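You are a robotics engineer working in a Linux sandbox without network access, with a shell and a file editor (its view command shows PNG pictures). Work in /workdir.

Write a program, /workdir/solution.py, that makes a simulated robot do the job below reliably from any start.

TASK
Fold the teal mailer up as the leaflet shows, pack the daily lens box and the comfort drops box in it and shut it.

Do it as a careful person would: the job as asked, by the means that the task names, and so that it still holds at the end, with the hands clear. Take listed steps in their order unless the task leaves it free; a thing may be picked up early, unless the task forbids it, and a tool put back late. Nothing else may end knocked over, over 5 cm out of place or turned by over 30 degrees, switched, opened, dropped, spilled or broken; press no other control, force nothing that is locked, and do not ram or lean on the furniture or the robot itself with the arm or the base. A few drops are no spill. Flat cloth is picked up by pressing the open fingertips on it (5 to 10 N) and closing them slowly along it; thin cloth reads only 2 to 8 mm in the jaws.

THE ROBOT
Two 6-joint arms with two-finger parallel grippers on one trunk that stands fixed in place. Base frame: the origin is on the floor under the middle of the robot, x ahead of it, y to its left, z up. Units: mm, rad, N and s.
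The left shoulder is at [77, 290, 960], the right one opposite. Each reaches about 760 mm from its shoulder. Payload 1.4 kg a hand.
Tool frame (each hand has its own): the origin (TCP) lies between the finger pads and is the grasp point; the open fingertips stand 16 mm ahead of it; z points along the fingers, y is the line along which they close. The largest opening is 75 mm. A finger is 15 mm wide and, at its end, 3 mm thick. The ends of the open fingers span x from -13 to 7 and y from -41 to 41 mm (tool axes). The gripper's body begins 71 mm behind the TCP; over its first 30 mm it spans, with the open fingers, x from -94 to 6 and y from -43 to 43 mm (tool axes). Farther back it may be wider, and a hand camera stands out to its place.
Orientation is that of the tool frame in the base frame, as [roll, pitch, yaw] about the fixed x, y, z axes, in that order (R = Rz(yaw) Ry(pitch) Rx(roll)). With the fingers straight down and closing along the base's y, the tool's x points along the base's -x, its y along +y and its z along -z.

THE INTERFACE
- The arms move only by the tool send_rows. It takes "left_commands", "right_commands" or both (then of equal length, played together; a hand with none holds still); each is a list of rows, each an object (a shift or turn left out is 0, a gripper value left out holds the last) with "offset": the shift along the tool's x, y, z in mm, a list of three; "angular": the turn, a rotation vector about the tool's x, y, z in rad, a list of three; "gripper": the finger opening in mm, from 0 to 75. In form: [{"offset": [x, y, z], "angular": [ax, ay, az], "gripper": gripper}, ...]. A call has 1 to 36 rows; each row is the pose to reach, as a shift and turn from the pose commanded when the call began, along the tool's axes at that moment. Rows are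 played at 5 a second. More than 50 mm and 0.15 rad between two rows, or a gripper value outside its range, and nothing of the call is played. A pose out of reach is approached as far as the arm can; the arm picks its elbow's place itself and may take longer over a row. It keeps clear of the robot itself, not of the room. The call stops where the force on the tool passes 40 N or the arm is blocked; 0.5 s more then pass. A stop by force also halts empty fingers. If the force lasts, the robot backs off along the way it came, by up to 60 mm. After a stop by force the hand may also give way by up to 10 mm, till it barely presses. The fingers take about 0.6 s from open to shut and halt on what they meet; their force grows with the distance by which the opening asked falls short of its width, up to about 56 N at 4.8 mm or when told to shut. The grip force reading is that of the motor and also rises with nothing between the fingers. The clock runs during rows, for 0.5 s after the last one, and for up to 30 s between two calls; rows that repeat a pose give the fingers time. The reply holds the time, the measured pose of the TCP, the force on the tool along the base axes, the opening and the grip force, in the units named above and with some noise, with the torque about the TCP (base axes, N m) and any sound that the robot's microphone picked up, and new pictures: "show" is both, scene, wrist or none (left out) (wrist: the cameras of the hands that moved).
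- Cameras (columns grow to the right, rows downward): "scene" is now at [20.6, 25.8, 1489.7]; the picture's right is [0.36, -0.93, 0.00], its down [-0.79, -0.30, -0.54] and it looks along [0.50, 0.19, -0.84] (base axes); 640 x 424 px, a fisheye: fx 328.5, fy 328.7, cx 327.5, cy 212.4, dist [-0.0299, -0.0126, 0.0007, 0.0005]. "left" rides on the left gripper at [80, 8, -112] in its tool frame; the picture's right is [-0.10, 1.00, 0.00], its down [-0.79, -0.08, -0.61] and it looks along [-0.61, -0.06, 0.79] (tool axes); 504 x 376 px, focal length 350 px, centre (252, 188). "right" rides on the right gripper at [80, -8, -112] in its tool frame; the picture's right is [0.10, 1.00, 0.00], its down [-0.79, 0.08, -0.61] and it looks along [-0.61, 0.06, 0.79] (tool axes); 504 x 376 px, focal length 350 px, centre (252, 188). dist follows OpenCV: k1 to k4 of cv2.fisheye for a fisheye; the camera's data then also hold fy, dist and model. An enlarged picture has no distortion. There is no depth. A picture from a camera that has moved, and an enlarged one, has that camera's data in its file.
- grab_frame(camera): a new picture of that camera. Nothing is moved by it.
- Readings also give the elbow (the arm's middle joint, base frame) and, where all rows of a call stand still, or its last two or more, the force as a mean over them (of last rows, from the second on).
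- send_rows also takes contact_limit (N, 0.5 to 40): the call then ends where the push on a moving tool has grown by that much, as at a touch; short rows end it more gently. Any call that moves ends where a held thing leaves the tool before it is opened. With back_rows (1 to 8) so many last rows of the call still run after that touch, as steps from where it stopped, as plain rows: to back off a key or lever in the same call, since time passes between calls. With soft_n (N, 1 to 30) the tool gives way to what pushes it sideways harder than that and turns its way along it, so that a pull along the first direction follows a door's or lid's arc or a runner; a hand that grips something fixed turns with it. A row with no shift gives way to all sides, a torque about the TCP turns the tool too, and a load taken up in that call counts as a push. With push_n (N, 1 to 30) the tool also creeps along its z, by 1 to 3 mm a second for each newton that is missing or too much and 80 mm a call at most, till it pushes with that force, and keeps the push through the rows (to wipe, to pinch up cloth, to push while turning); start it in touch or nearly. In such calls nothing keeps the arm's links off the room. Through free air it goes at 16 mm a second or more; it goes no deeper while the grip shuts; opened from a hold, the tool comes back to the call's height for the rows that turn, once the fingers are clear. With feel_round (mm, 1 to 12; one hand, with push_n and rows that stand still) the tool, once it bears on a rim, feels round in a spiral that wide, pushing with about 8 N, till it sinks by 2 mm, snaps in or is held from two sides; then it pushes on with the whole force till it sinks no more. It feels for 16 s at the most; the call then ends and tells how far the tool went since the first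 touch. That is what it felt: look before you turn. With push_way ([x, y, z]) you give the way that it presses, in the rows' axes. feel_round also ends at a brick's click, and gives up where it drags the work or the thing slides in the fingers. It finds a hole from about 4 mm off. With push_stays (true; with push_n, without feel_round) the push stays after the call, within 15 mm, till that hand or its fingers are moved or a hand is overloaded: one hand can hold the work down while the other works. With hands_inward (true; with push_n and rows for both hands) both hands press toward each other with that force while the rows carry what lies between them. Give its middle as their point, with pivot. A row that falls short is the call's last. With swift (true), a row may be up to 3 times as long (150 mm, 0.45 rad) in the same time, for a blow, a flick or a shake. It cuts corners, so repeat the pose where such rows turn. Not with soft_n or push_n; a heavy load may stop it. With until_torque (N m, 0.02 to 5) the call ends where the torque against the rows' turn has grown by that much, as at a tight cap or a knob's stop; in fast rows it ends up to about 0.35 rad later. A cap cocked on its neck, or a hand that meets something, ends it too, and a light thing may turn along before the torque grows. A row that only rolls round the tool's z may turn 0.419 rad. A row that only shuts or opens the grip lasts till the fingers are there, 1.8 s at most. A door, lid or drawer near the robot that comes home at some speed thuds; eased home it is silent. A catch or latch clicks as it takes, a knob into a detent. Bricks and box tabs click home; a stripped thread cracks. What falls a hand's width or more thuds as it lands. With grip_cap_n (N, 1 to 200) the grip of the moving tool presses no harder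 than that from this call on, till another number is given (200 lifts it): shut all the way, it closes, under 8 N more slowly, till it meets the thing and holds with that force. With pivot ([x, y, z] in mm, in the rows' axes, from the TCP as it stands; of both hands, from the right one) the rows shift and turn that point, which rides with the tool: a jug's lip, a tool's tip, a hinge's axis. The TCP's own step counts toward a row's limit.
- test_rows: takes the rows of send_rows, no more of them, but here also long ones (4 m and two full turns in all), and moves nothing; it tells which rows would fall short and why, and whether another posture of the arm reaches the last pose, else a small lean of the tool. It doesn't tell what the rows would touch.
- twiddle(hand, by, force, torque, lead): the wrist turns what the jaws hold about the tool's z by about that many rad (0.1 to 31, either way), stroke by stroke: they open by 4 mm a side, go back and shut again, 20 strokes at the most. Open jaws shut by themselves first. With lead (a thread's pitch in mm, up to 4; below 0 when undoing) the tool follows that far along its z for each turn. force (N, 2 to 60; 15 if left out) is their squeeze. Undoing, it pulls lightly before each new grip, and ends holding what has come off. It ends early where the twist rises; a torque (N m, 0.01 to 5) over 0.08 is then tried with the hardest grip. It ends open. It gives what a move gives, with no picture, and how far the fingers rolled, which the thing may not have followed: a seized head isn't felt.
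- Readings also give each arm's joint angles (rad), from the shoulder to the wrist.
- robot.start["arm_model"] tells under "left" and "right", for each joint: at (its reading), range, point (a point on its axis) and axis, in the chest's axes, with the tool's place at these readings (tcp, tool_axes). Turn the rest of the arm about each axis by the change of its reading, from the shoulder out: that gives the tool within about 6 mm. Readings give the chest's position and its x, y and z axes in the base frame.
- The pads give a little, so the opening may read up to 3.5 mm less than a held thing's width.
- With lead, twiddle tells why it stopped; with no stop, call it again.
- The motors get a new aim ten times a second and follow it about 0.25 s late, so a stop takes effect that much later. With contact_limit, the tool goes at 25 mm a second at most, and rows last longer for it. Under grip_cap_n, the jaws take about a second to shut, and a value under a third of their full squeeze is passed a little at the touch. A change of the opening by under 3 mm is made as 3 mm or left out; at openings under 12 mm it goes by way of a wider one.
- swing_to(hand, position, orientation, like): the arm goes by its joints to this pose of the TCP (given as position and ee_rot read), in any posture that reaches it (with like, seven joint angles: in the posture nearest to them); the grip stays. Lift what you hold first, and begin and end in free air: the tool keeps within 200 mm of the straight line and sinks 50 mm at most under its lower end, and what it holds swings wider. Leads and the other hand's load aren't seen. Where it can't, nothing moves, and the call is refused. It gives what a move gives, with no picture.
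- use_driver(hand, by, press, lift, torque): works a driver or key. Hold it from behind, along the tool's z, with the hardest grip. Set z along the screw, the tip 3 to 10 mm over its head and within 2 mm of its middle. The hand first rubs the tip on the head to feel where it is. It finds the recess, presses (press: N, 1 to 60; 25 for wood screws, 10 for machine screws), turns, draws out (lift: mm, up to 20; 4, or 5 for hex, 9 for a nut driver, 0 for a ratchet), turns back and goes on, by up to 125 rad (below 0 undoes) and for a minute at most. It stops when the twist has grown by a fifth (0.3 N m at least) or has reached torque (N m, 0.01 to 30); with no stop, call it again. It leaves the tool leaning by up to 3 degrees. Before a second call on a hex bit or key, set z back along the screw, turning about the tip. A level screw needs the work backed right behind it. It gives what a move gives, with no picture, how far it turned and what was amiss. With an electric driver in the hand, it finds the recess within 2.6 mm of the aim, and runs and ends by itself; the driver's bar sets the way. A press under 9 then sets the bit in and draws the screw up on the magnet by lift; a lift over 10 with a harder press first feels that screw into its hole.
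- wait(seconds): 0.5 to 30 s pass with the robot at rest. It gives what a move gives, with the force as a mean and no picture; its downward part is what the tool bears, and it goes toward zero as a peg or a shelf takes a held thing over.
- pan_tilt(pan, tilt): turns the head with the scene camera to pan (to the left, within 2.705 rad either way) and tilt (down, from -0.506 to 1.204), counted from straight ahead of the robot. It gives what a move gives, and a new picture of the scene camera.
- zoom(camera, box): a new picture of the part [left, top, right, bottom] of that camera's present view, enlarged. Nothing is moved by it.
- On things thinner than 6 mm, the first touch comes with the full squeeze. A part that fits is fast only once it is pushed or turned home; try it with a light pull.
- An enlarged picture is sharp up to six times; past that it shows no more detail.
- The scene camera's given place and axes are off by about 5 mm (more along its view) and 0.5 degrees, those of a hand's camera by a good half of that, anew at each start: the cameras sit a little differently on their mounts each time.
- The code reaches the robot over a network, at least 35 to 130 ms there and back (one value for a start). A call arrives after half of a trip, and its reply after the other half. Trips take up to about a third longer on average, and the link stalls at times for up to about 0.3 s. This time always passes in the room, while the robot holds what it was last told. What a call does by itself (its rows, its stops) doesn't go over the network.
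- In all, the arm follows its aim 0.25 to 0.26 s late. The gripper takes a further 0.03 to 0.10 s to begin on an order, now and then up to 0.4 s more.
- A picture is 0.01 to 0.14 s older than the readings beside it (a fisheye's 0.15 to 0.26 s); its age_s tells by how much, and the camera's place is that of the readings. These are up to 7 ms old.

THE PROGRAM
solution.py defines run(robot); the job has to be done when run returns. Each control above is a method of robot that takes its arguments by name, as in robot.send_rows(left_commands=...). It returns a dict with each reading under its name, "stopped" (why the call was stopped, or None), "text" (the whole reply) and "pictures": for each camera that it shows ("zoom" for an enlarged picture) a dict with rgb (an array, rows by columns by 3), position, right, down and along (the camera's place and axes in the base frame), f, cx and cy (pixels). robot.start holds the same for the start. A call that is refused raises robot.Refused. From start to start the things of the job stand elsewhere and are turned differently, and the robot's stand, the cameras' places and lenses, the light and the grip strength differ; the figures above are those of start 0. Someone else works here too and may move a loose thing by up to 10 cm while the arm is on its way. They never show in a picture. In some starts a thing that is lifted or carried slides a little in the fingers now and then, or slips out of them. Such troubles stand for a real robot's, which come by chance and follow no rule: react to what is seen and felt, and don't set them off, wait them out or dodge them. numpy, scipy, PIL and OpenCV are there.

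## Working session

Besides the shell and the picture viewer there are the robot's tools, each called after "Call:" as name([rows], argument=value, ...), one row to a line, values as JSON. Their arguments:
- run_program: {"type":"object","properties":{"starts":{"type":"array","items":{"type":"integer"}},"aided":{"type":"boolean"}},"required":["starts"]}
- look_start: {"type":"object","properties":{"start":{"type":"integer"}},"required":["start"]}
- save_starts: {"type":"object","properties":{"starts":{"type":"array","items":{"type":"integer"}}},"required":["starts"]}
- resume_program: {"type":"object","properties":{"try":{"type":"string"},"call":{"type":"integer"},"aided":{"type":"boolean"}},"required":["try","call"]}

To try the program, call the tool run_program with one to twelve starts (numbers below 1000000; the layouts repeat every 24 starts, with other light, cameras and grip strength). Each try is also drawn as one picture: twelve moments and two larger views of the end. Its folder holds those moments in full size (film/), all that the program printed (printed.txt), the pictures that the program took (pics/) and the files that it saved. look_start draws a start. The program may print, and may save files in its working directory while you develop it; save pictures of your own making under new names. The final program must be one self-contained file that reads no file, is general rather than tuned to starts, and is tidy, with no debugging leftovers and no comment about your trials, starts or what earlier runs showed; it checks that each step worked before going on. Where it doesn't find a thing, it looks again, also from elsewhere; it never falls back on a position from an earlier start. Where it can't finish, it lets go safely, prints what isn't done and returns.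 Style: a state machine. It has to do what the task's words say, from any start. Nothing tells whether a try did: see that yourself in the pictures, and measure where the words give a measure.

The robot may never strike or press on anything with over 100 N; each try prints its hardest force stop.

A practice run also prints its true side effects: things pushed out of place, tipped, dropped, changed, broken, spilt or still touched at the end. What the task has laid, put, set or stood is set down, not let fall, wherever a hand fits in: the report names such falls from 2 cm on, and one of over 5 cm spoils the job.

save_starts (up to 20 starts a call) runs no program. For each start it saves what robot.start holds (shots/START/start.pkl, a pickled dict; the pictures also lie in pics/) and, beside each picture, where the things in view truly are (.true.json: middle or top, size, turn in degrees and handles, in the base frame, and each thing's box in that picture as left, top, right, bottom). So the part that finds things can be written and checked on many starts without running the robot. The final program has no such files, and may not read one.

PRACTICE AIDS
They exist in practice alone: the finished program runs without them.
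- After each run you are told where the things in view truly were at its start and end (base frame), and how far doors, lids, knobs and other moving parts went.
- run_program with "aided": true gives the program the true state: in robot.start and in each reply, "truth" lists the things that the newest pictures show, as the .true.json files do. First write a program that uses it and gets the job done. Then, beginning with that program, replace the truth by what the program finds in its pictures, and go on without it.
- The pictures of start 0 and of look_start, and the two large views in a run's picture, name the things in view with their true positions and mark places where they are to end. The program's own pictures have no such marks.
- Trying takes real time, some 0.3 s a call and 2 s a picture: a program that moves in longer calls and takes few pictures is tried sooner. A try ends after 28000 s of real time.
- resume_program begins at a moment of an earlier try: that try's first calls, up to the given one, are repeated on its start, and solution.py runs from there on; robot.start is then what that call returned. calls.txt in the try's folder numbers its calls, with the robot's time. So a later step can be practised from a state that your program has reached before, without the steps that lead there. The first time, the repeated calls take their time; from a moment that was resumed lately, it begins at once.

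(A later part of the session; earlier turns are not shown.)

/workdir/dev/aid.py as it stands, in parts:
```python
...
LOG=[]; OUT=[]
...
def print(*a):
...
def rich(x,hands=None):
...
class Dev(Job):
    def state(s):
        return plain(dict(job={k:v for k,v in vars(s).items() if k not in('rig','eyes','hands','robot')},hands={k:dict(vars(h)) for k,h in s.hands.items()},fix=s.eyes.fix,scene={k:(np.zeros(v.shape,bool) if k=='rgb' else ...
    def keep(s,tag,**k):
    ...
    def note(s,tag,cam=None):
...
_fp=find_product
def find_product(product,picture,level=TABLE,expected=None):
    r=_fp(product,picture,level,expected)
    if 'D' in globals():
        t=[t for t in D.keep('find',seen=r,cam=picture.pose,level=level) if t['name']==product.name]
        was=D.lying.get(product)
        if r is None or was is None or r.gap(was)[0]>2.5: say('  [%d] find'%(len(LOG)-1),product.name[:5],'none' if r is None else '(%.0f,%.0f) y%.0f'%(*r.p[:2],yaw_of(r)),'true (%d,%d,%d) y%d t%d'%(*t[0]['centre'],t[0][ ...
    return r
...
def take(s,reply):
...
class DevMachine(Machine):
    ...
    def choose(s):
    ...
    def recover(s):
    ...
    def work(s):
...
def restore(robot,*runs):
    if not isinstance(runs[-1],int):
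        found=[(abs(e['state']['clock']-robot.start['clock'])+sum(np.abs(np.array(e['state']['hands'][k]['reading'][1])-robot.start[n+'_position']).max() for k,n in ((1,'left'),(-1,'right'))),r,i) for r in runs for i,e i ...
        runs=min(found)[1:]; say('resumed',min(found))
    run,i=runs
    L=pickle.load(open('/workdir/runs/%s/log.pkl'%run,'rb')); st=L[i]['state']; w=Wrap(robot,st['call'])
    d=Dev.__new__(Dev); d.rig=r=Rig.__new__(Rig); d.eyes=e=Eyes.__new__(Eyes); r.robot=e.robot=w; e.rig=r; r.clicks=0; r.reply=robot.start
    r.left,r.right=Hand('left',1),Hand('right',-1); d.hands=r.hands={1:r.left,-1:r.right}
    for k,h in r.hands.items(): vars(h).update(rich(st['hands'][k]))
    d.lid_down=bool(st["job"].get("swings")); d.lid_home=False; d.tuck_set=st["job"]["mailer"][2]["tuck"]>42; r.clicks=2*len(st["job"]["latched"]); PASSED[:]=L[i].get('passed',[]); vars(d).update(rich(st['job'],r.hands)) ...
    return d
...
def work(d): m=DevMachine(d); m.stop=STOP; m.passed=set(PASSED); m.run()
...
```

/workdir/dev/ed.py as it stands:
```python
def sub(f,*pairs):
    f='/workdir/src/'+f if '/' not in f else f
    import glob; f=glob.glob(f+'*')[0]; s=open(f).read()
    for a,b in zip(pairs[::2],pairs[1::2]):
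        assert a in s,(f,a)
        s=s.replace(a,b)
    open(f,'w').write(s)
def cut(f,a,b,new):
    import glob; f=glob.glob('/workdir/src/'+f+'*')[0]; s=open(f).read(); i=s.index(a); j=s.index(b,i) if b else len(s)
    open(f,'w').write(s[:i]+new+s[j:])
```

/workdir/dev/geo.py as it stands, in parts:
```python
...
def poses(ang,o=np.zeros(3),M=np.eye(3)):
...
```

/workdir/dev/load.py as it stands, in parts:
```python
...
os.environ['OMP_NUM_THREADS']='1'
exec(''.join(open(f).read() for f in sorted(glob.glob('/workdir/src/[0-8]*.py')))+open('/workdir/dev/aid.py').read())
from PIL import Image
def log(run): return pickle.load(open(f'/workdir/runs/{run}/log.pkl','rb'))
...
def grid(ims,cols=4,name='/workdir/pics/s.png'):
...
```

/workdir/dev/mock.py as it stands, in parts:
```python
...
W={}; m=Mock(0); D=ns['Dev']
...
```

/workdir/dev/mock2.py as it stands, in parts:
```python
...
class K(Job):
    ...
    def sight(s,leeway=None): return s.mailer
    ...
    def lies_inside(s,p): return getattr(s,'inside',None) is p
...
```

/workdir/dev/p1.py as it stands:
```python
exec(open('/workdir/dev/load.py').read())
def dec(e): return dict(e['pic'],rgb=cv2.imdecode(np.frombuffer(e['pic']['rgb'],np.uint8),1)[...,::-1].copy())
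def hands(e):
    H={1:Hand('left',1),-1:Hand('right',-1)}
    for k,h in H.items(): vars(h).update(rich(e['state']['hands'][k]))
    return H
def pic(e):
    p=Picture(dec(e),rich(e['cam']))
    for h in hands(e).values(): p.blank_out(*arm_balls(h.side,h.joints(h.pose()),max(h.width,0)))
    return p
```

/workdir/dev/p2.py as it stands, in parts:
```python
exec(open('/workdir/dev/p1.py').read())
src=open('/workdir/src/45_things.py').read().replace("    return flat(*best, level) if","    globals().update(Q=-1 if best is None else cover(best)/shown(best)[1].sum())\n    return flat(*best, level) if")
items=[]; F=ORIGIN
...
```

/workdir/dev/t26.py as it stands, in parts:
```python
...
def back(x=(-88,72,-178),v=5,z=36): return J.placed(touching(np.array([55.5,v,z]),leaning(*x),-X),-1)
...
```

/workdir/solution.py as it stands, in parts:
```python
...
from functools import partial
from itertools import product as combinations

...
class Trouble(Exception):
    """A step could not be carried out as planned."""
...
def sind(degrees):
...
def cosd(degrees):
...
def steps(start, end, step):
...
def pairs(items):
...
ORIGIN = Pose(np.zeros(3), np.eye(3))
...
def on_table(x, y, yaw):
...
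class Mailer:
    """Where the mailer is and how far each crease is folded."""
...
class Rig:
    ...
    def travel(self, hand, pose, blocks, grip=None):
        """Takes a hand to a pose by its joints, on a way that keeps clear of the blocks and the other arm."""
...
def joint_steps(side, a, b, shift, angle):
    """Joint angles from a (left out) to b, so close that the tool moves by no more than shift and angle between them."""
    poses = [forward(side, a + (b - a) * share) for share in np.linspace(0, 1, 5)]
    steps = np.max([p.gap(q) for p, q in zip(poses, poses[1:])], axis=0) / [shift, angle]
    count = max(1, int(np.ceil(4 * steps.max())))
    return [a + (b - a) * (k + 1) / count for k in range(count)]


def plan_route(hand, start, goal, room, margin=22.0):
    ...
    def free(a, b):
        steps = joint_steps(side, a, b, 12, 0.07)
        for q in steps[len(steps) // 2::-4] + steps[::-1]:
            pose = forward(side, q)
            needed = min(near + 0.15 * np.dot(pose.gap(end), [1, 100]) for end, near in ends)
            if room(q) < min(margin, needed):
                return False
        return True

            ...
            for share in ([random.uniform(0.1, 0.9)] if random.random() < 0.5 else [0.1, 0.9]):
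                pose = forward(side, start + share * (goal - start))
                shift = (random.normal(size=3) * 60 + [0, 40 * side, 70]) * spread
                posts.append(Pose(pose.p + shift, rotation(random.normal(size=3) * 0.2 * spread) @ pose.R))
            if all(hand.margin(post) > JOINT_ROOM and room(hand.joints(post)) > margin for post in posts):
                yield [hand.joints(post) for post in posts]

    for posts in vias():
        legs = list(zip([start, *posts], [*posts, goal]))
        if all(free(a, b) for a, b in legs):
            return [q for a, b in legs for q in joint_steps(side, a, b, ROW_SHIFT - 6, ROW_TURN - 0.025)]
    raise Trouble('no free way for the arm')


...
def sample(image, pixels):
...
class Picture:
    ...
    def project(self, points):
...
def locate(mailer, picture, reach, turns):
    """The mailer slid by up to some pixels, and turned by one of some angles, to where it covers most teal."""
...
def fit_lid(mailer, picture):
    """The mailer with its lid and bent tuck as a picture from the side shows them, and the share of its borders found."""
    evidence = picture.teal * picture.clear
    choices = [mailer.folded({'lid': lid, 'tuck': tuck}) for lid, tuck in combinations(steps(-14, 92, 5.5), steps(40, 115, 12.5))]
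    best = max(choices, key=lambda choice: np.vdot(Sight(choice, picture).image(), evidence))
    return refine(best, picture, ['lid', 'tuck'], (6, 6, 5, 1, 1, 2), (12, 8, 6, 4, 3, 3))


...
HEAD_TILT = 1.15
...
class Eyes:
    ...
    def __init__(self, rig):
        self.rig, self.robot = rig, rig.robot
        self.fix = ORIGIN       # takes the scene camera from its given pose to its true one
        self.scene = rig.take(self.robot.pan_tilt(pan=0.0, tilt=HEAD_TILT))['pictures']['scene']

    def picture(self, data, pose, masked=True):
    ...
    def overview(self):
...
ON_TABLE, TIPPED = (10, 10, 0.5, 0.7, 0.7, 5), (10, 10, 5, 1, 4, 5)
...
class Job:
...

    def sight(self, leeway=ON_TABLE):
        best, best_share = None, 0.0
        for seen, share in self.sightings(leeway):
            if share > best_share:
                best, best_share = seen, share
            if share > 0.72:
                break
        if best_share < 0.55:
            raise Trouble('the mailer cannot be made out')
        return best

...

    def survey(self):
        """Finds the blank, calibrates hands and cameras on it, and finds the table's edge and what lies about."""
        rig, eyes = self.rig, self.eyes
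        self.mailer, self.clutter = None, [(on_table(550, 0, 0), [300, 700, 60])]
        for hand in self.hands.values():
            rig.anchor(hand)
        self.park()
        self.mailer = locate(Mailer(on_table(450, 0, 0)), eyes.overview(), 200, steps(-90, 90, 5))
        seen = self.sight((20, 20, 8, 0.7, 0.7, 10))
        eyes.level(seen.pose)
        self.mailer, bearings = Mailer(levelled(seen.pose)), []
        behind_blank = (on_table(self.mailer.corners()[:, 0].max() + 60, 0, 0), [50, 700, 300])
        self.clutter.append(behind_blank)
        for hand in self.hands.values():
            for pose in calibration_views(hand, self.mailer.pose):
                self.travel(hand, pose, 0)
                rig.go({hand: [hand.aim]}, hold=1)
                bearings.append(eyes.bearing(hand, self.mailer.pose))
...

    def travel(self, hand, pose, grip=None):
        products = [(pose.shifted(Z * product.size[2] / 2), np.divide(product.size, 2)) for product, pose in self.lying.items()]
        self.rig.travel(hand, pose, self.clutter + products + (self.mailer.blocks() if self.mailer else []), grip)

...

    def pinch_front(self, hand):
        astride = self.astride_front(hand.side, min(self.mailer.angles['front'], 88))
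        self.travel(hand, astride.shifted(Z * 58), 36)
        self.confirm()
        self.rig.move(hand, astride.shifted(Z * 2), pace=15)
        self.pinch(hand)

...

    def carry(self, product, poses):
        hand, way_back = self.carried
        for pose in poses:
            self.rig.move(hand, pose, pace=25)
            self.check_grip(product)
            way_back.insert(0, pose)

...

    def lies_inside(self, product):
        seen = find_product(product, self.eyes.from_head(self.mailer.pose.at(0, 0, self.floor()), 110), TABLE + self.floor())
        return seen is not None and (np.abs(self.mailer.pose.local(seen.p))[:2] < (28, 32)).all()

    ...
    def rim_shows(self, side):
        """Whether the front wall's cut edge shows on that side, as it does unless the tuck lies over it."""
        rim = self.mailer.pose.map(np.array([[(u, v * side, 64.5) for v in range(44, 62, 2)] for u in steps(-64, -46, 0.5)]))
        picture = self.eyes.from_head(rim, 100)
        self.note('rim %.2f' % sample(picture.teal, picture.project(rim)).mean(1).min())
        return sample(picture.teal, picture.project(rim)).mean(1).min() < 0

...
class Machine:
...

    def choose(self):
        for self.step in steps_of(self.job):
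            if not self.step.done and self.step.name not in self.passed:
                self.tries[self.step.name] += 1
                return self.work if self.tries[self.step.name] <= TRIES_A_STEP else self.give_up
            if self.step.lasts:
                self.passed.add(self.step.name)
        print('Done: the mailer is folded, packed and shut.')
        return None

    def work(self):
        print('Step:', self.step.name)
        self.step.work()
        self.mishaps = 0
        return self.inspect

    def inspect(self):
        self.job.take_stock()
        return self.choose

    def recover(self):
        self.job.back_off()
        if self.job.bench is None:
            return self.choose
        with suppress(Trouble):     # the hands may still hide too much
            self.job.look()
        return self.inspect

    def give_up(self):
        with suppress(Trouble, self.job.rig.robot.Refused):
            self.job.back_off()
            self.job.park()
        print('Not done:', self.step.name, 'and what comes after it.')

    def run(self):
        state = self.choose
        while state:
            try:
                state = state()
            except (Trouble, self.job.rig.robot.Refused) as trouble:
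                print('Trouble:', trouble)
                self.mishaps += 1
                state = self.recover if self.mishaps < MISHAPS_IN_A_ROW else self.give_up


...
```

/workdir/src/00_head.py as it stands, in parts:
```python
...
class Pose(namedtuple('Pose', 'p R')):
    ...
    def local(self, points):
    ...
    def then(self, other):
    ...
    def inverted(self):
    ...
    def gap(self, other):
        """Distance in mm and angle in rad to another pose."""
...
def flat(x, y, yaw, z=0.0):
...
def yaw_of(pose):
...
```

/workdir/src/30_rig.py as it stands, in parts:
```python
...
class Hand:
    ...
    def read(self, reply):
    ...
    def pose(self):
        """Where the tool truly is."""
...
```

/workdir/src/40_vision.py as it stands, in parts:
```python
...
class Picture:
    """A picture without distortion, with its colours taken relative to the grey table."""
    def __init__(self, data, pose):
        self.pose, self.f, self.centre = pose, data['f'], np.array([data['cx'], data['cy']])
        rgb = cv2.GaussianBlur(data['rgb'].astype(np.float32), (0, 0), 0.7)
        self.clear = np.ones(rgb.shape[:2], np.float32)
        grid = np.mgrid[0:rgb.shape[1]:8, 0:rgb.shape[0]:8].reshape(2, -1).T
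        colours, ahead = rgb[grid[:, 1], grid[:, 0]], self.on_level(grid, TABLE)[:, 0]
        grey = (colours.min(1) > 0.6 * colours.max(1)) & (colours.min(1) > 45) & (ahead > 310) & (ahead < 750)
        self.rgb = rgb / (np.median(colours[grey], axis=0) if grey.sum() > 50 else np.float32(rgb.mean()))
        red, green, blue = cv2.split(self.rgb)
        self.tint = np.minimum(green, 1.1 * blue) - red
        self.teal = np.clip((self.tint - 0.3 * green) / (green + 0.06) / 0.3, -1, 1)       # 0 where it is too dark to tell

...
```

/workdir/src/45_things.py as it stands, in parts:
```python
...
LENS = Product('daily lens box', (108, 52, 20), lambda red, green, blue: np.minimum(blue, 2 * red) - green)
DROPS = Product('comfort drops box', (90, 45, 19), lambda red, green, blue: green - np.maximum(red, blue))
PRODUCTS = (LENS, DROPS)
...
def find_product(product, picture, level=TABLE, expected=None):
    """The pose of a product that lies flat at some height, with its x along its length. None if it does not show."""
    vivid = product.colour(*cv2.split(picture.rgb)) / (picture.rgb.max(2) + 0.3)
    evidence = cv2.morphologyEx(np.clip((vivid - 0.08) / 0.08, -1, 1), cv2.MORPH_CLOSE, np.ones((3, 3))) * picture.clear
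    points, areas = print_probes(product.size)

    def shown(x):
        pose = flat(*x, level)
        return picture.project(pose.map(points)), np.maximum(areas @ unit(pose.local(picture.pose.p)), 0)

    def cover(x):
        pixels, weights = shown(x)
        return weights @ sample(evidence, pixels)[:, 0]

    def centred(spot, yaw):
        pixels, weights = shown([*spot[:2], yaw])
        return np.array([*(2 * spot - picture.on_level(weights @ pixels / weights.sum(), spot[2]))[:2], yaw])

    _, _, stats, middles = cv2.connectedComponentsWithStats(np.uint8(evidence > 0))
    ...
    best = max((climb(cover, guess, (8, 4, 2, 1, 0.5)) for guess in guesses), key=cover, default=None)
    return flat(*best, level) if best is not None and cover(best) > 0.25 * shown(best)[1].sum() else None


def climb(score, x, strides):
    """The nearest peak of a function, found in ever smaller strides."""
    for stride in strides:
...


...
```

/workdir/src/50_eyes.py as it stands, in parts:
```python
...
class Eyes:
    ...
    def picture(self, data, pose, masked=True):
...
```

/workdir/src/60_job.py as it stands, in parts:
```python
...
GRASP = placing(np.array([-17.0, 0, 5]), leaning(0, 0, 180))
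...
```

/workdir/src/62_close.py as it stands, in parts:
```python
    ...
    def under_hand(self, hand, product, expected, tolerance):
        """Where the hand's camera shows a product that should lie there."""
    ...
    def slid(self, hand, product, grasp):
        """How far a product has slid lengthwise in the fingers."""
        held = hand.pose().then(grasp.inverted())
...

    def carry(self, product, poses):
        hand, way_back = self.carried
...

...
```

View /workdir/pics/s.png

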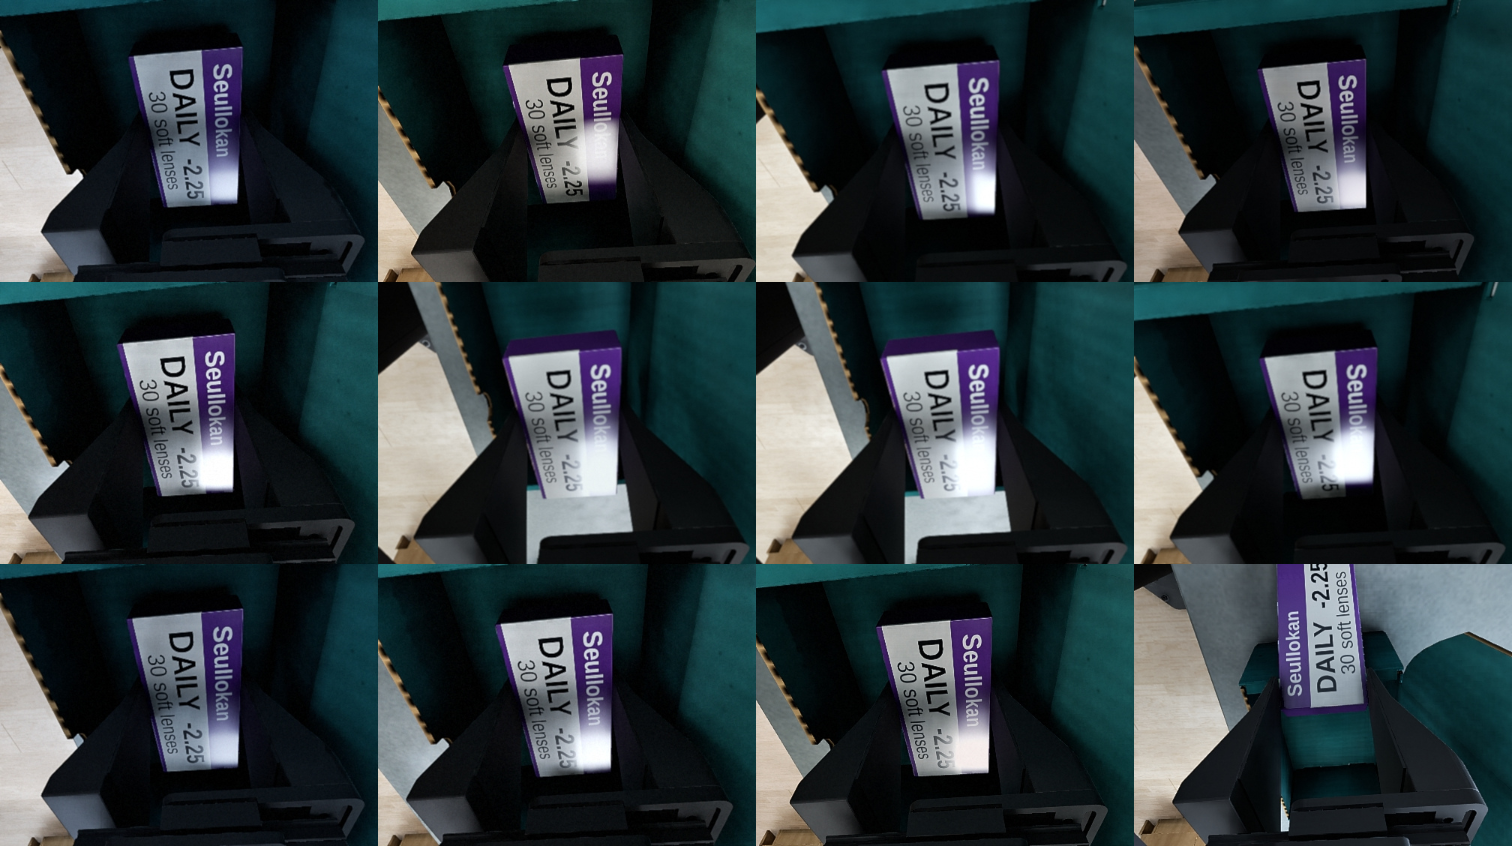

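```bash
cd /workdir && cat > /tmp/a.py <<'E'
exec(open('/workdir/dev/p1.py').read())
import inspect
src=open('/workdir/src/40_vision.py').read()
f=src[src.index('def find_product('):src.index('def climb(')]
f=f.replace('def find_product(','def fp2(').replace("    points, areas = print_probes","    evidence = np.where(picture.glare, np.maximum(evidence, 0), evidence)\n    points, areas = print_probes").replace("    return flat(*best, level) if best is not None and cover(best) > 0.25 * shown(best)[1].sum() else None","    return (None,0) if best is None else (flat(*best, level), cover(best)/shown(best)[1].sum())")
exec(f)
runs=sys.argv[1:]
for run in runs:
    L=log(run); k=0; rows=[]
    for i,e in enumerate(L):
        if e['tag']=='choose': k=0
        if e['tag'] not in('grip','find'): continue
        st=e['state']; H=hands(e); d=dec(e); p=Picture(d,rich(e['cam']))
        if e['tag']=='grip':
            k+=1
            if k not in (1,4,5,7): continue
            h=H[st['job']['carried'][0][1]]; prod=LENS if h.width>47 else DROPS; P=h.pose().then(GRASP.inverted())
        else:
            P=rich(e['seen'])
            if P is None or d['rgb'].shape[:2]!=(376,504): continue
            prod=LENS if P.p[1]>100 else DROPS if P.p[1]<-150 else None
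            if prod is None: continue
        out=[]
        for thr in (300,200,170):
            p.glare=cv2.GaussianBlur(d['rgb'],(0,0),0.7).min(2)>thr
            r,q=fp2(prod,p,e['level'])
            out.append((q,np.zeros(3) if r is None else np.array([*P.local(r.p)[:2],(yaw_of(P.inverted().then(r))+90)%180-90])))
        if out[0][0]<0.45 or max(np.abs(o[1]-out[0][1]).max() for o in out)>2: print(run,i,e['tag'],k,prod.name[:5],' '.join('%.2f%s'%(q,np.round(x).astype(int)) for q,x in out),flush=True)
E
(timeout 560 python3 /tmp/a.py 064_start10 064_start4 064_start6 064_start8 064_start2 064_start7 065_start0 > /tmp/o1 &) ; timeout 560 python3 /tmp/a.py 065_start3 065_start6 066_start10 066_start3 066_start9 068_start0 065_start5 > /tmp/o2; sleep 5; cat /tmp/o1 /tmp/o2
```

```text
Traceback (most recent call last):
  File "/tmp/a.py", line 4, in <module>
    f=src[src.index('def find_product('):src.index('def climb(')]
          ~~~~~~~~~^^^^^^^^^^^^^^^^^^^^^
ValueError: substring not found
Traceback (most recent call last):
  File "/tmp/a.py", line 4, in <module>
    f=src[src.index('def find_product('):src.index('def climb(')]
          ~~~~~~~~~^^^^^^^^^^^^^^^^^^^^^
ValueError: substring not found
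```

```bash
cd /workdir && sed -i 's#src/40_vision.py#src/45_things.py#' /tmp/a.py; (timeout 560 python3 /tmp/a.py 064_start10 064_start4 064_start6 064_start8 064_start2 064_start7 065_start0 > /tmp/o1 &) ; timeout 560 python3 /tmp/a.py 065_start3 065_start6 066_start10 066_start3 066_start9 068_start0 065_start5 > /tmp/o2; sleep 8; cat /tmp/o1 /tmp/o2
```

```text
064_start10 138 grip 7 daily 0.14[ 8  9 15] 0.15[10  8 14] 0.16[ 9  8 14]
064_start4 134 find 0 daily 0.28[0 0 0] 0.28[0 0 0] -0.00[ -3 -17 -24]
064_start4 150 grip 5 daily 0.28[-2  2  3] 0.36[-2  2  3] 0.46[-2  2  3]
064_start4 154 grip 7 daily -0.05[-1  2  3] 0.04[-1  2  3] 0.09[7 2 3]
064_start6 121 grip 7 daily 0.05[1 0 0] 0.18[0 0 0] 0.26[6 0 0]
064_start8 146 grip 7 daily 0.03[ 9  7 11] 0.10[9 5 9] 0.23[6 0 0]
064_start2 141 grip 7 daily 0.62[2 0 0] 0.65[ 4  0 -1] 0.66[ 5  0 -1]
064_start7 23 find 0 comfo 0.32[-2  0  0] 0.29[-10   0   0] 0.29[-10   0   0]
064_start7 146 grip 7 daily 0.45[4 0 1] 0.45[4 0 1] 0.45[3 0 1]
065_start0 13 find 0 daily 0.16[-3 36  0] 0.32[-2 36  0] 0.75[0 0 0]
065_start0 131 find 0 daily 0.88[0 0 0] 0.89[0 0 0] 0.44[ 0 36  0]
065_start0 135 grip 4 daily 0.44[ 5 -5 -8] 0.73[ 6 -1 -1] 0.75[6 0 0]
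065_start0 137 grip 5 daily 0.01[ 167 -267   -5] 0.01[ 167 -267   -5] 0.01[ 166 -277   -5]
065_start3 24 find 0 comfo 0.43[0 0 0] 0.53[0 0 0] 0.56[0 0 0]
065_start3 25 grip 1 comfo 0.41[-2  0  0] 0.49[-2  0  0] 0.53[-2  0  0]
065_start3 154 grip 4 daily 0.43[-1  0  1] 0.58[-1  0  0] 0.58[-1  0  0]
065_start3 155 grip 5 daily 0.29[0 0 1] 0.45[-1  0  1] 0.51[0 0 1]
065_start3 159 grip 7 daily 0.01[ 0  4 10] 0.18[1 2 3] 0.29[7 2 2]
065_start6 116 grip 5 daily 0.23[0 1 2] 0.47[-1  0  1] 0.53[0 0 1]
065_start6 120 grip 7 daily -0.06[1 2 4] 0.14[2 0 0] 0.15[3 1 2]
066_start10 133 grip 7 daily 0.17[ 8  9 15] 0.21[1 0 0] 0.28[1 0 0]
066_start3 24 find 0 comfo 0.42[0 0 0] 0.52[0 0 0] 0.56[0 0 0]
066_start3 25 grip 1 comfo 0.44[2 0 0] 0.50[2 0 0] 0.55[2 0 0]
066_start3 139 grip 4 daily 0.45[-2  0  0] 0.57[-2  0  0] 0.58[-1  0  0]
066_start3 140 grip 5 daily 0.27[-2  0  2] 0.48[-2 -1  1] 0.51[-2 -1  1]
066_start3 144 grip 7 daily 0.00[7 5 9] 0.17[-1  1  2] 0.29[5 1 2]
066_start9 130 find 0 daily 0.66[0 0 0] 0.72[-27  32  89] 0.73[-27  32  90]
066_start9 146 grip 5 daily 0.42[-2  0  0] 0.62[-2  0  0] 0.63[-2  0  0]
066_start9 150 grip 7 daily 0.01[0 3 6] 0.24[0 0 0] 0.27[0 0 0]
068_start0 52 grip 5 daily 0.16[-55  10 -11] 0.16[-55  10 -11] 0.31[-56  10 -12]
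```

```bash
cd /workdir && cat > /tmp/c.py <<'E'
exec(open('/workdir/dev/p1.py').read())
ims=[]
for run,i,prod in (('064_start4',134,LENS),('064_start7',23,DROPS),('065_start0',13,LENS),('065_start3',24,DROPS),('065_start0',131,LENS),('066_start3',140,LENS)):
    e=log(run)[i]; d=dec(e); p=Picture(d,rich(e['cam']))
    vivid = prod.colour(*cv2.split(p.rgb)) / (p.rgb.max(2) + 0.3)
    ims.append(cv2.resize(d['rgb'],(378,282))); ims.append(cv2.resize(cv2.cvtColor(np.clip(128+vivid*800,0,255).astype(np.uint8),cv2.COLOR_GRAY2RGB),(378,282)))
    print(run,np.median(d['rgb'].reshape(-1,3)/np.maximum(p.rgb.reshape(-1,3),1e-3),axis=0))
grid(ims,4)
E
python3 /tmp/c.py
```

```text
064_start4 [131.1 132.3 127.5]
064_start7 [119.4 122.6 115.7]
065_start0 [158.4 177.8 190.7]
065_start3 [138.5 152.3 159.4]
065_start0 [159.3 176.3 190.9]
066_start3 [157.1 161.  169.9]
```

View /workdir/pics/s.png

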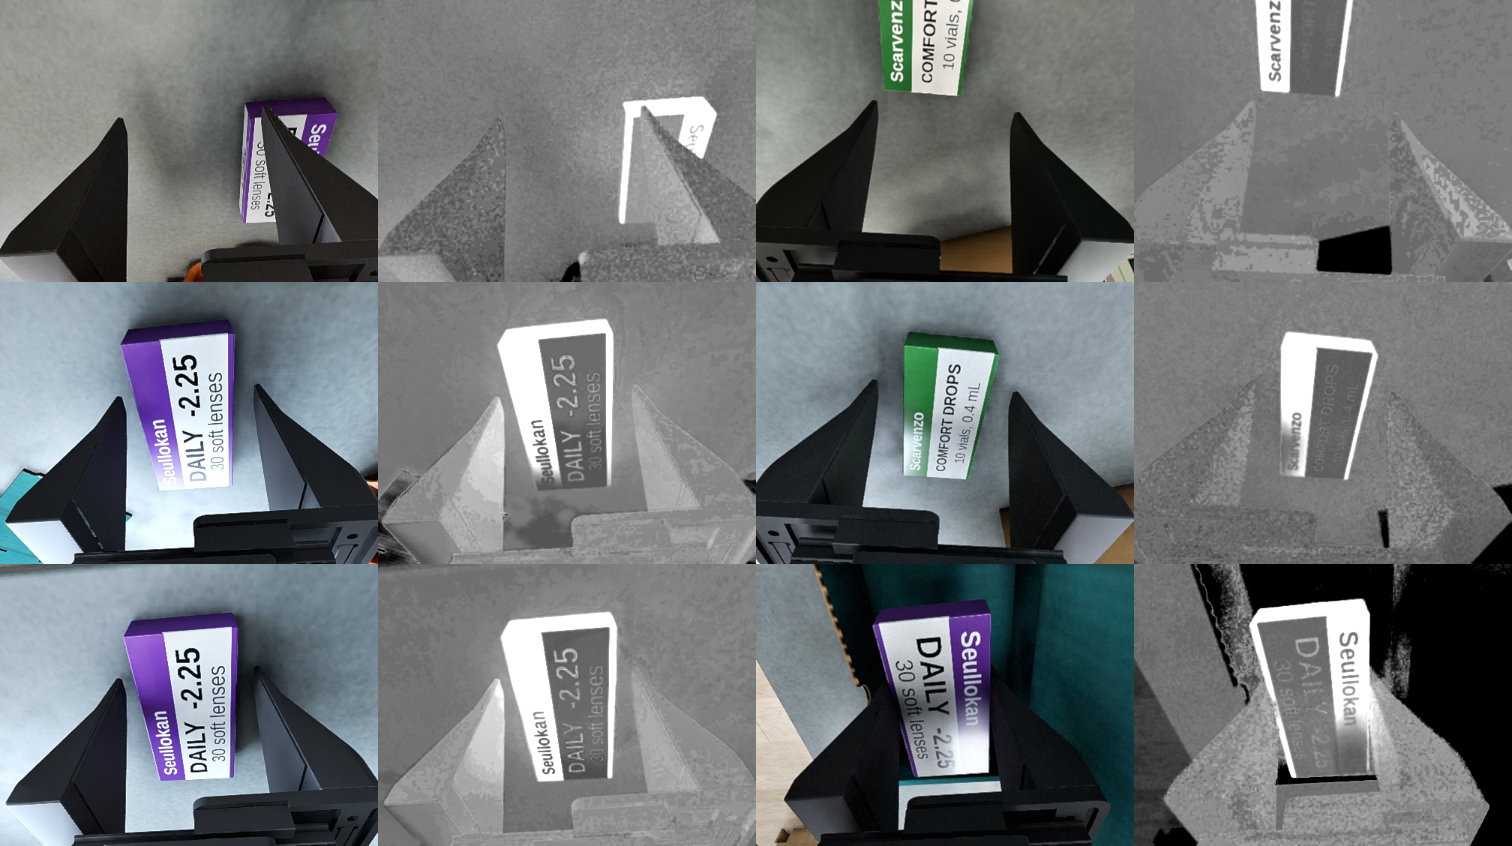

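```bash
cd /workdir && cat > /tmp/a.py <<'E'
exec(open('/workdir/dev/p1.py').read())
src=open('/workdir/src/45_things.py').read()
f=src[src.index('def find_product('):src.index('def climb(')]
f=f.replace('def find_product(','def fp2(').replace('np.ones((3, 3))','np.ones((K(picture,level),)*2)').replace("    points, areas = print_probes","    evidence = np.where(picture.glare, np.maximum(evidence, 0), evidence)\n    points, areas = print_probes").replace("    return flat(*best, level) if best is not None and cover(best) > 0.25 * shown(best)[1].sum() else None","    return (None,0) if best is None else (flat(*best, level), cover(best)/shown(best)[1].sum())")
exec(f)
R=[]
for run in sys.argv[2:]:
    L=log(run); k=0
    for i,e in enumerate(L):
        if e['tag']=='choose': k=0
        if e['tag'] not in('grip','find'): continue
        st=e['state']; H=hands(e); d=dec(e); p=Picture(d,rich(e['cam'])); hand=d['rgb'].shape[:2]==(376,504)
        if e['tag']=='grip':
            k+=1
            if k not in (1,5): continue
            h=H[st['job']['carried'][0][1]]; prod=LENS if h.width>47 else DROPS; P=h.pose().then(GRASP.inverted()); P=flat(*P.p[:2],yaw_of(P),P.p[2])
            p.glare=np.zeros(p.teal.shape,bool); K=lambda *a:3
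            P=max((P,P.then(flat(0,0,180))),key=lambda Q:fp2(prod,p,e['level'],Q)[1]-0.01*fp2(prod,p,e['level'],Q)[0].gap(Q)[1])
        else:
            P=rich(e['seen'])
            if P is None or not hand: continue
            prod=LENS if P.p[1]>100 else DROPS if P.p[1]<-150 else None
            if prod is None: continue
        out=[]
        for thr,mm in ((300,0),(300,2.5),(205,2.5)):
            K=lambda p,level: 2*max(1,round(mm/2*p.f/(p.pose.p[2]-level-20)))+1
            p.glare=cv2.GaussianBlur(d['rgb'],(0,0),0.7).min(2)>thr
            r,q=fp2(prod,p,e['level'],P)
            out.append((q,np.zeros(3) if r is None else np.array([*P.local(r.p)[:2],(yaw_of(P.inverted().then(r))+90)%180-90])))
        R.append([[q,*x] for q,x in out])
        if out[0][0]<0.45 or max(np.abs(o[1]-out[0][1]).max() for o in out)>2: print(run,i,e['tag'],k,prod.name[:5],' '.join('%.2f%s'%(q,np.round(x).astype(int)) for q,x in out),flush=True)
R=np.array(R); np.set_printoptions(precision=2); print(len(R),np.percentile(R[...,0],[5,50],axis=0),np.median(np.abs(R[...,1:]-R[:,:1,1:]),axis=0).ravel())
E
(timeout 570 python3 /tmp/a.py a 064_start10 064_start4 064_start6 064_start8 064_start2 064_start7 065_start0 > /tmp/o1 2>&1 &) ; timeout 570 python3 /tmp/a.py b 065_start3 065_start6 066_start10 066_start3 066_start9 068_start0 065_start5 > /tmp/o2 2>&1; sleep 8; cat /tmp/o1 /tmp/o2
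```

```text
064_start4 134 find 0 daily 0.28[0 0 0] 0.31[0 0 0] 0.31[0 0 0]
064_start4 150 grip 5 daily 0.28[-2  2  3] 0.33[-2  2  3] 0.40[-2  2  3]
064_start7 23 find 0 comfo 0.46[ 6 -1  0] 0.53[ 3 -1 -1] 0.58[ 4  0 -1]
065_start0 137 grip 5 daily 0.01[-167  267   -5] 0.03[-165  284   -5] 0.03[-165  284   -5]
127 [[0.59 0.66 0.7 ]
 [0.83 0.91 0.91]] [0.   0.   0.   0.05 0.09 0.   0.07 0.09 0.  ]
065_start3 24 find 0 comfo 0.43[0 0 0] 0.48[0 0 0] 0.55[0 0 0]
065_start3 25 grip 1 comfo 0.41[2 0 0] 0.47[2 0 0] 0.53[2 0 0]
065_start3 155 grip 5 daily 0.29[0 0 1] 0.39[0 1 2] 0.53[0 0 1]
065_start6 116 grip 5 daily 0.24[0 1 2] 0.30[0 1 2] 0.52[0 0 1]
066_start3 24 find 0 comfo 0.42[0 0 0] 0.48[0 0 0] 0.54[-1  0  0]
066_start3 25 grip 1 comfo 0.44[-2  0  0] 0.50[-2  0  0] 0.53[-2  0  0]
066_start3 140 grip 5 daily 0.27[-2  1  2] 0.38[-2  0  2] 0.56[-1  0  2]
066_start9 146 grip 5 daily 0.42[-2  0  0] 0.49[-2  0  0] 0.67[-1  0  1]
068_start0 52 grip 5 daily 0.16[ 55 -10 -11] 0.26[ 57 -10 -11] 0.26[ 57 -10 -11]
117 [[0.42 0.48 0.55]
 [0.82 0.91 0.91]] [0.   0.   0.   0.06 0.1  0.   0.08 0.1  0.  ]
```

```bash
cd /workdir && cp src/45_things.py /tmp/45_old.py && python3 - <<'E'
exec(open('/workdir/dev/ed.py').read())
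sub('40','''        self.clear = np.ones(rgb.shape[:2], np.float32)
''','''        self.clear, self.glare = np.ones(rgb.shape[:2], np.float32), rgb.min(2) > 205
''')
sub('45','''    evidence = cv2.morphologyEx(np.clip((vivid - 0.08) / 0.08, -1, 1), cv2.MORPH_CLOSE, np.ones((3, 3))) * picture.clear
''','''    lettering = 2 * max(1, round(1.25 * picture.f / max(picture.pose.p[2] - level - product.size[2], 90))) + 1
    evidence = cv2.morphologyEx(np.clip((vivid - 0.08) / 0.08, -1, 1), cv2.MORPH_CLOSE, np.ones((lettering, lettering)))
    evidence = np.where(picture.glare, np.maximum(evidence, 0), evidence) * picture.clear
''')
cut('62','        """How far a product has slid lengthwise','    def carry(','''        """How far a product is seen to have slid lengthwise in the fingers."""
        held = hand.pose().then(grasp.inverted())
        with suppress(Trouble):     # glare may hide its print
            return held.R[:, 0] * held.local(self.under_hand(hand, product, flat(*held.p[:2], yaw_of(held), held.p[2]), 35).p)[0]
        return np.zeros(3)

''')
E
cat > /tmp/a.py <<'E'
exec(open('/workdir/dev/p1.py').read())
src=open('/tmp/45_old.py').read()
exec(src[src.index('def find_product('):src.index('def climb(')].replace('def find_product(','def old('))
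n=0; D_=[]
for run in sys.argv[1:]:
    L=log(run); seen=set()
    for i,e in enumerate(L):
        if e['tag']!='find': continue
        d=dec(e)
        if d['rgb'].shape[:2]==(376,504): continue
        P=rich(e['seen']); key=(None if P is None else tuple(np.round(P.p/30)),e['level'],round(d['f']/200))
        if key in seen: continue
        seen.add(key); p=pic(e)
        for prod in PRODUCTS:
            a,b=old(prod,p,e['level']),_fp(prod,p,e['level']); n+=1
            if (a is None)!=(b is None) or a is not None and (a.gap(b)[0]>2.5 or a.gap(b)[1]>0.05):
                t=[t for t in e['truth'] if t['name']==prod.name]
                print(run,i,prod.name[:5],e['level'],*[None if r is None else '(%.0f,%.0f) %.0f'%(*r.p[:2],yaw_of(r)) for r in (a,b)],t and (t[0]['centre'],t[0]['yaw']),flush=True)
print(n)
E
(timeout 570 python3 /tmp/a.py 064_start10 064_start4 064_start6 064_start8 064_start2 064_start7 065_start0 > /tmp/o1 2>&1 &) ; timeout 570 python3 /tmp/a.py 065_start3 065_start11 066_start1 066_start9 068_start0 065_start5 > /tmp/o2 2>&1; sleep 15; cat /tmp/o1 /tmp/o2
```

```text
065_start0 7 daily 740.0 (456,282) 139 (459,280) 138 ([450.0, 282.0, 750.0], 140.0)
065_start0 8 daily 740.0 (456,282) 140 (459,280) 138 ([450.0, 282.0, 750.0], 140.0)
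142
102
```

```bash
cd /workdir && tar czf backup/src_068.tgz src dev && python3 - <<'E'
exec(open('/workdir/dev/ed.py').read())
import glob,re
sub('50','''        self.fix = ORIGIN       # takes the scene camera from its given pose to its true one
        self.scene = rig.take(self.robot.pan_tilt(pan=0.0, tilt=HEAD_TILT))['pictures']['scene']
''','''        self.scene = self.robot.start['pictures']['scene']
        self.fix = ORIGIN       # takes the scene camera from its given pose to its true one

    def turn_head(self, pan):
        """Looks down at the table, so many degrees to the left."""
        reply = self.rig.take(self.robot.pan_tilt(pan=float(np.radians(pan)), tilt=HEAD_TILT))
        self.scene, self.fix = reply['pictures']['scene'], ORIGIN
''')
sub('60','''        self.mailer = locate(Mailer(on_table(450, 0, 0)), eyes.overview(), 200, steps(-90, 90, 5))
        seen = self.sight((20, 20, 8, 0.7, 0.7, 10))
        eyes.level''','''        seen = self.find_blank()
        eyes.level''','''    def survey(self):''','''    def find_blank(self):
        """Searches the table for the flat blank: straight ahead, then with the head turned to either side."""
        for pan in (0, 20, -20):
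            self.eyes.turn_head(pan)
            in_sight = Mailer(on_table(450 * cosd(pan), 450 * sind(pan), 0))
            self.mailer = locate(in_sight, self.eyes.overview(), 200, steps(-90, 90, 5))
            with suppress(Trouble):
                return self.sight((20, 20, 8, 0.7, 0.7, 10))
        raise Trouble('the blank is not to be seen')

    def survey(self):''',
'''    def sight(self, leeway=ON_TABLE):
''','''    def sight(self, leeway=ON_TABLE):
        """The mailer as the head sees it."""
''','''    def travel(self, hand, pose, grip=None):
''','''    def travel(self, hand, pose, grip=None):
        """Takes a hand to a pose, round all that is known to be on the table."""
''','''    def pinch_front(self, hand):
''','''    def pinch_front(self, hand):
        """Takes the upright front wall from above."""
''')
sub('62','''    def carry(self, product, poses):
''','''    def carry(self, product, poses):
        """Takes a held product through some poses of the hand, and keeps the way back."""
''','''    def lies_inside(self, product):
''','''    def lies_inside(self, product):
        """Whether the head sees a product lie flat in the mailer."""
''','''        self.note('rim %.2f' % sample(picture.teal, picture.project(rim)).mean(1).min())
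''','''        self.note('rim %.2f' % sample(picture.teal, picture.project(rim)).mean(1).min())
''')
sub('30','''    steps = np.max([p.gap(q) for p, q in zip(poses, poses[1:])], axis=0) / [shift, angle]
    count = max(1, int(np.ceil(4 * steps.max())))''','''    strides = np.max([p.gap(q) for p, q in pairs(poses)], axis=0) / [shift, angle]
    count = max(1, int(np.ceil(4 * strides.max())))''','''        steps = joint_steps(side, a, b, 12, 0.07)
        for q in steps[len(steps) // 2::-4] + steps[::-1]:''','''        postures = joint_steps(side, a, b, 12, 0.07)
        for q in postures[len(postures) // 2::-4] + postures[::-1]:''','legs = list(zip([start, *posts], [*posts, goal]))','legs = list(pairs([start, *posts, goal]))')
sub('70','''        with suppress(Trouble, self.job.rig.robot.Refused):''','''        with suppress(Exception):''',
'''            except (Trouble, self.job.rig.robot.Refused) as trouble:
''','''            except Exception as trouble:    # whatever goes wrong, the hands have to let go
''','''    def choose(self):
''','''    def choose(self):
        """Finds the first step that is not done."""
''','''    def work(self):
''','''    def work(self):
        """Carries the chosen step out."""
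''','''    def inspect(self):
''','''    def inspect(self):
        """Sees what has come of it."""
''','''    def recover(self):
''','''    def recover(self):
        """Frees the hands after a mishap."""
''','''    def give_up(self):
''','''    def give_up(self):
        """Lets go, takes the hands away and tells what is left."""
''')
for f in glob.glob('src/*.py'):
    s=open(f).read().replace('from itertools import product as combinations','from itertools import product as every').replace('combinations(','every(')
    open(f,'w').write(s)
open('dev/final.py','w').write('''import glob,re
parts=[open(f).read() for f in sorted(glob.glob('/workdir/src/[0-8]*.py'))]
s=parts[0].rstrip('\\n')
for p in parts[1:]:
    p=p.strip('\\n'); s+=('\\n\\n' if p.startswith('    ') else '\\n\\n\\n')+p
s=''.join(l+'\\n' for l in s.split('\\n') if 'self.note(' not in l)
open('/workdir/solution.py','w').write(s)
''')
sub('/workdir/dev/aid.py',"for k,v in s.eyes.scene.items()} if not LOG else None","for k,v in s.eyes.scene.items()} if len(LOG)<3 else None","e.scene=L[0]['state']['scene']","e.scene=[x['state']['scene'] for x in L[:3] if x['state']['scene']][-1]")
E
cat dev/mock2.py | head -60; python3 dev/final.py; python3 -m pyflakes solution.py; python3 -m pycodestyle --max-line-length=135 solution.py 2>&1 | head -30; awk 'length>135' solution.py | wc -l; wc -l solution.py; python3 - <<'E'
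import re,ast,collections
s=open('/workdir/solution.py').read(); t=ast.parse(s); W=collections.Counter(re.findall(r'\w+',s))
names=[n.name for n in ast.walk(t) if isinstance(n,(ast.FunctionDef,ast.ClassDef))]+[x.id for n in t.body if isinstance(n,ast.Assign) for y in n.targets for x in ast.walk(y) if isinstance(x,ast.Name)]+[n.attr for n in ast.walk(t) if isinstance(n,ast.Attribute) and isinstance(n.ctx,ast.Store)]
print([n for n in set(names) if W[n]<2]); print([l for l in s.split('\n') if len(l)>135])
E
```

```text
# dry run of the whole machine with a kinematic robot and perception that echoes the belief
import sys,io,contextlib,copy,collections
exec(''.join(open(f).read() for f in sorted(__import__('glob').glob('/workdir/src/[0-8]*.py')))); import pickle,time,traceback
src=open('/workdir/dev/mock.py').read(); ns=globals(); Rot=Rotation
exec(src[src.index('class Mock'):src.index('W={};')].replace("if min(g,b)<10:","if min(g,b)<6:").replace("if x.filename=='<string>'][2]","if x.filename=='<string>' and x.name in dir(Job) and x.name!='work'][0]").replace("s.st[h+'_width']=r['gripper']","s.st[h+'_width']=max(r['gripper'],J.held.get(h,0))"))
class K(Job):
    held={}
    def note(s,*a): pass
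    def sight(s,leeway=None): return s.mailer
    def find(s,p): return s.lying.setdefault(p,s.P[p])
    def survey(s):
        for h in s.hands.values(): s.rig.anchor(h)
        s.park(); s.mailer=Mailer(s.M); y=np.clip(s.M.p[1],-BENCH_SHIFT,BENCH_SHIFT); s.edge=on_table(s.E,y,0); s.bench=on_table(max(BENCH_X,s.E+85),y,0); s.clutter=s.C
    def pick_up(s,p):
        global find_product
        find_product=lambda *a: s.lying[p]; s.eyes.from_hand=lambda h:None; return Job.pick_up(s,p)
    def rim_shows(s,side): return True
    def look_at_lid(s):
        global fit_lid
        fit_lid=lambda m,p:(m,1); s.eyes.from_hand=lambda h,**k:None; Job.look_at_lid(s)
    def check_pinch(s,h): pass
    def check_grip(s,p): pass
    def pinch(s,h): s.rig.settle(h); s.rig.set_grip(h,0)
    def under_hand(s,h,p,e,t): return e
    def seat_tabs(s,h): Job.seat_tabs(s,h); return True
    def pack(s,p): Job.pack(s,p); s.inside=p
    def lies_inside(s,p): return getattr(s,'inside',None) is p
LAY={0:(289,(461,-58,4),(450,282,140),(468,-362,-164),(652,387),(617,-518)),1:(292,(483,-112,-28),(498,208,85),(438,-487,-11),(652,337),(640,-480)),3:(222,(405,-84,4),(367,257,-1),(411,-413,107),(602,337),(600,-500)),
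 6:(299,(476,39,15),(433,411,13),(473,-291,-51),(652,487),(650,-400)),7:(305,(460,-26,-12),(481,321,100),(492,-336,144),(652,400),(650,-480)),9:(237,(433,83,2),(435,349,10),(412,-283,-123),(602,487),(620,-380)),10:(297,(473,-134,4),(481,179,-64),(479,-438,-124),(652,290),(650,-560)),11:(243,(413,138,5),(445,401,125),(424,-233,-119),(602,537),(644,-346))}
for n in map(int,sys.argv[1:]):
    e,M,a,b,c,d=LAY[n]; W={}; m=Mock(0); m.Refused=RuntimeError; J=K(m); J.E=e; J.M=on_table(*M); J.P={LENS:on_table(*a),DROPS:on_table(*b)}
    J.C=[(on_table(*c,0),[100,105,60]),(on_table(*d,0),[110,110,60]),(on_table(M[0]+340,0,0),[50,700,300])]
    o=io.StringIO(); t=time.time()
    class MM(Machine):
        def work(s):
            try: return Machine.work(s)
            except Trouble as e: print('Trouble from',s.step.name,[(f.name,f.lineno) for f in traceback.extract_tb(e.__traceback__)][2:5]); raise
    try:
        with contextlib.redirect_stdout(o): MM(J).run()
    except Exception as e: print('ERR',[(f.name,f.lineno) for f in traceback.extract_tb(e.__traceback__)][3:],repr(e))
    L=o.getvalue().splitlines(); print(n,len([l for l in L if l[:4]=='Step']),'steps',round(m.t),'s; cpu',round(time.time()-t),[l for l in L if l[:4]!='Step'][:6],L[-1:],W,flush=True)
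python3.13: No module named pycodestyle
11
2054 solution.py
[]
['            step = np.linalg.solve(slopes.T * weights @ slopes + np.diag(leeway ** -2.0), slopes.T * weights @ gaps - change / leeway ** 2)', '            return min(room_round(hand.balls(eased, 75), self.clutter), 35) + 30 * min(hand.margin(eased), 0.3) - 60 * pose.gap(eased)[1]', '        choices = [touching(np.array([u, 120, CARD]), leaning(0, tilt, 180), -Z) for u, tilt in ((0, 0), (-10, 15), (-25, 25), (-35, 40))]', '        rig.go({worker: [Way(self.astride_front(side, 92 * share, tip * (1 - share)), push=-Z * 6 * share) for share in steps(0, 1, 0.08)]}, hold=8)', "        spot, inward = outer_face((wall + ' ear', 1), {(wall + ' ear', 1): max(angle, 0), wall: 82 if end > 0 else 87}, 69.5 * end + 1.5, 119)", '        rig.go({hand: [Way(self.astride_back_ear(side, first + share * (91 - first)), push=-Z * 10 * share) for share in steps(0, 1, 0.2)]})', '        rig.strive(worker, [Way(self.astride_tuck(side, -25 + 31 * share, 102 - 40 * share)) for share in steps(0.2, 1, 0.2)], 6, stride=3)', '        rig.strive(worker, [self.under_tuck(side, angle, np.clip((lid - angle) / 12, 0, 2)) for angle in steps(lid, -32, 6)], 6, stride=3)', '        rig.go({worker: [self.on_lid(side, *corner) for corner in ((68, 32, 38), (70, 18, 46), (72, 8, 54))], helper: [Way(stop)]}, pace=4)', "        yield Step(f'lay the {product.name} aside', not job.in_the_way(product, job.lying[product]), partial(job.move_aside, product), False)", "    yield Step('bring the mailer within reach', job.near(job.bench, *BENCH_TOLERANCES) or angles['lid'] > 20, job.bring_to_bench, False)"]
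python3.13: No module named pyflakes
```

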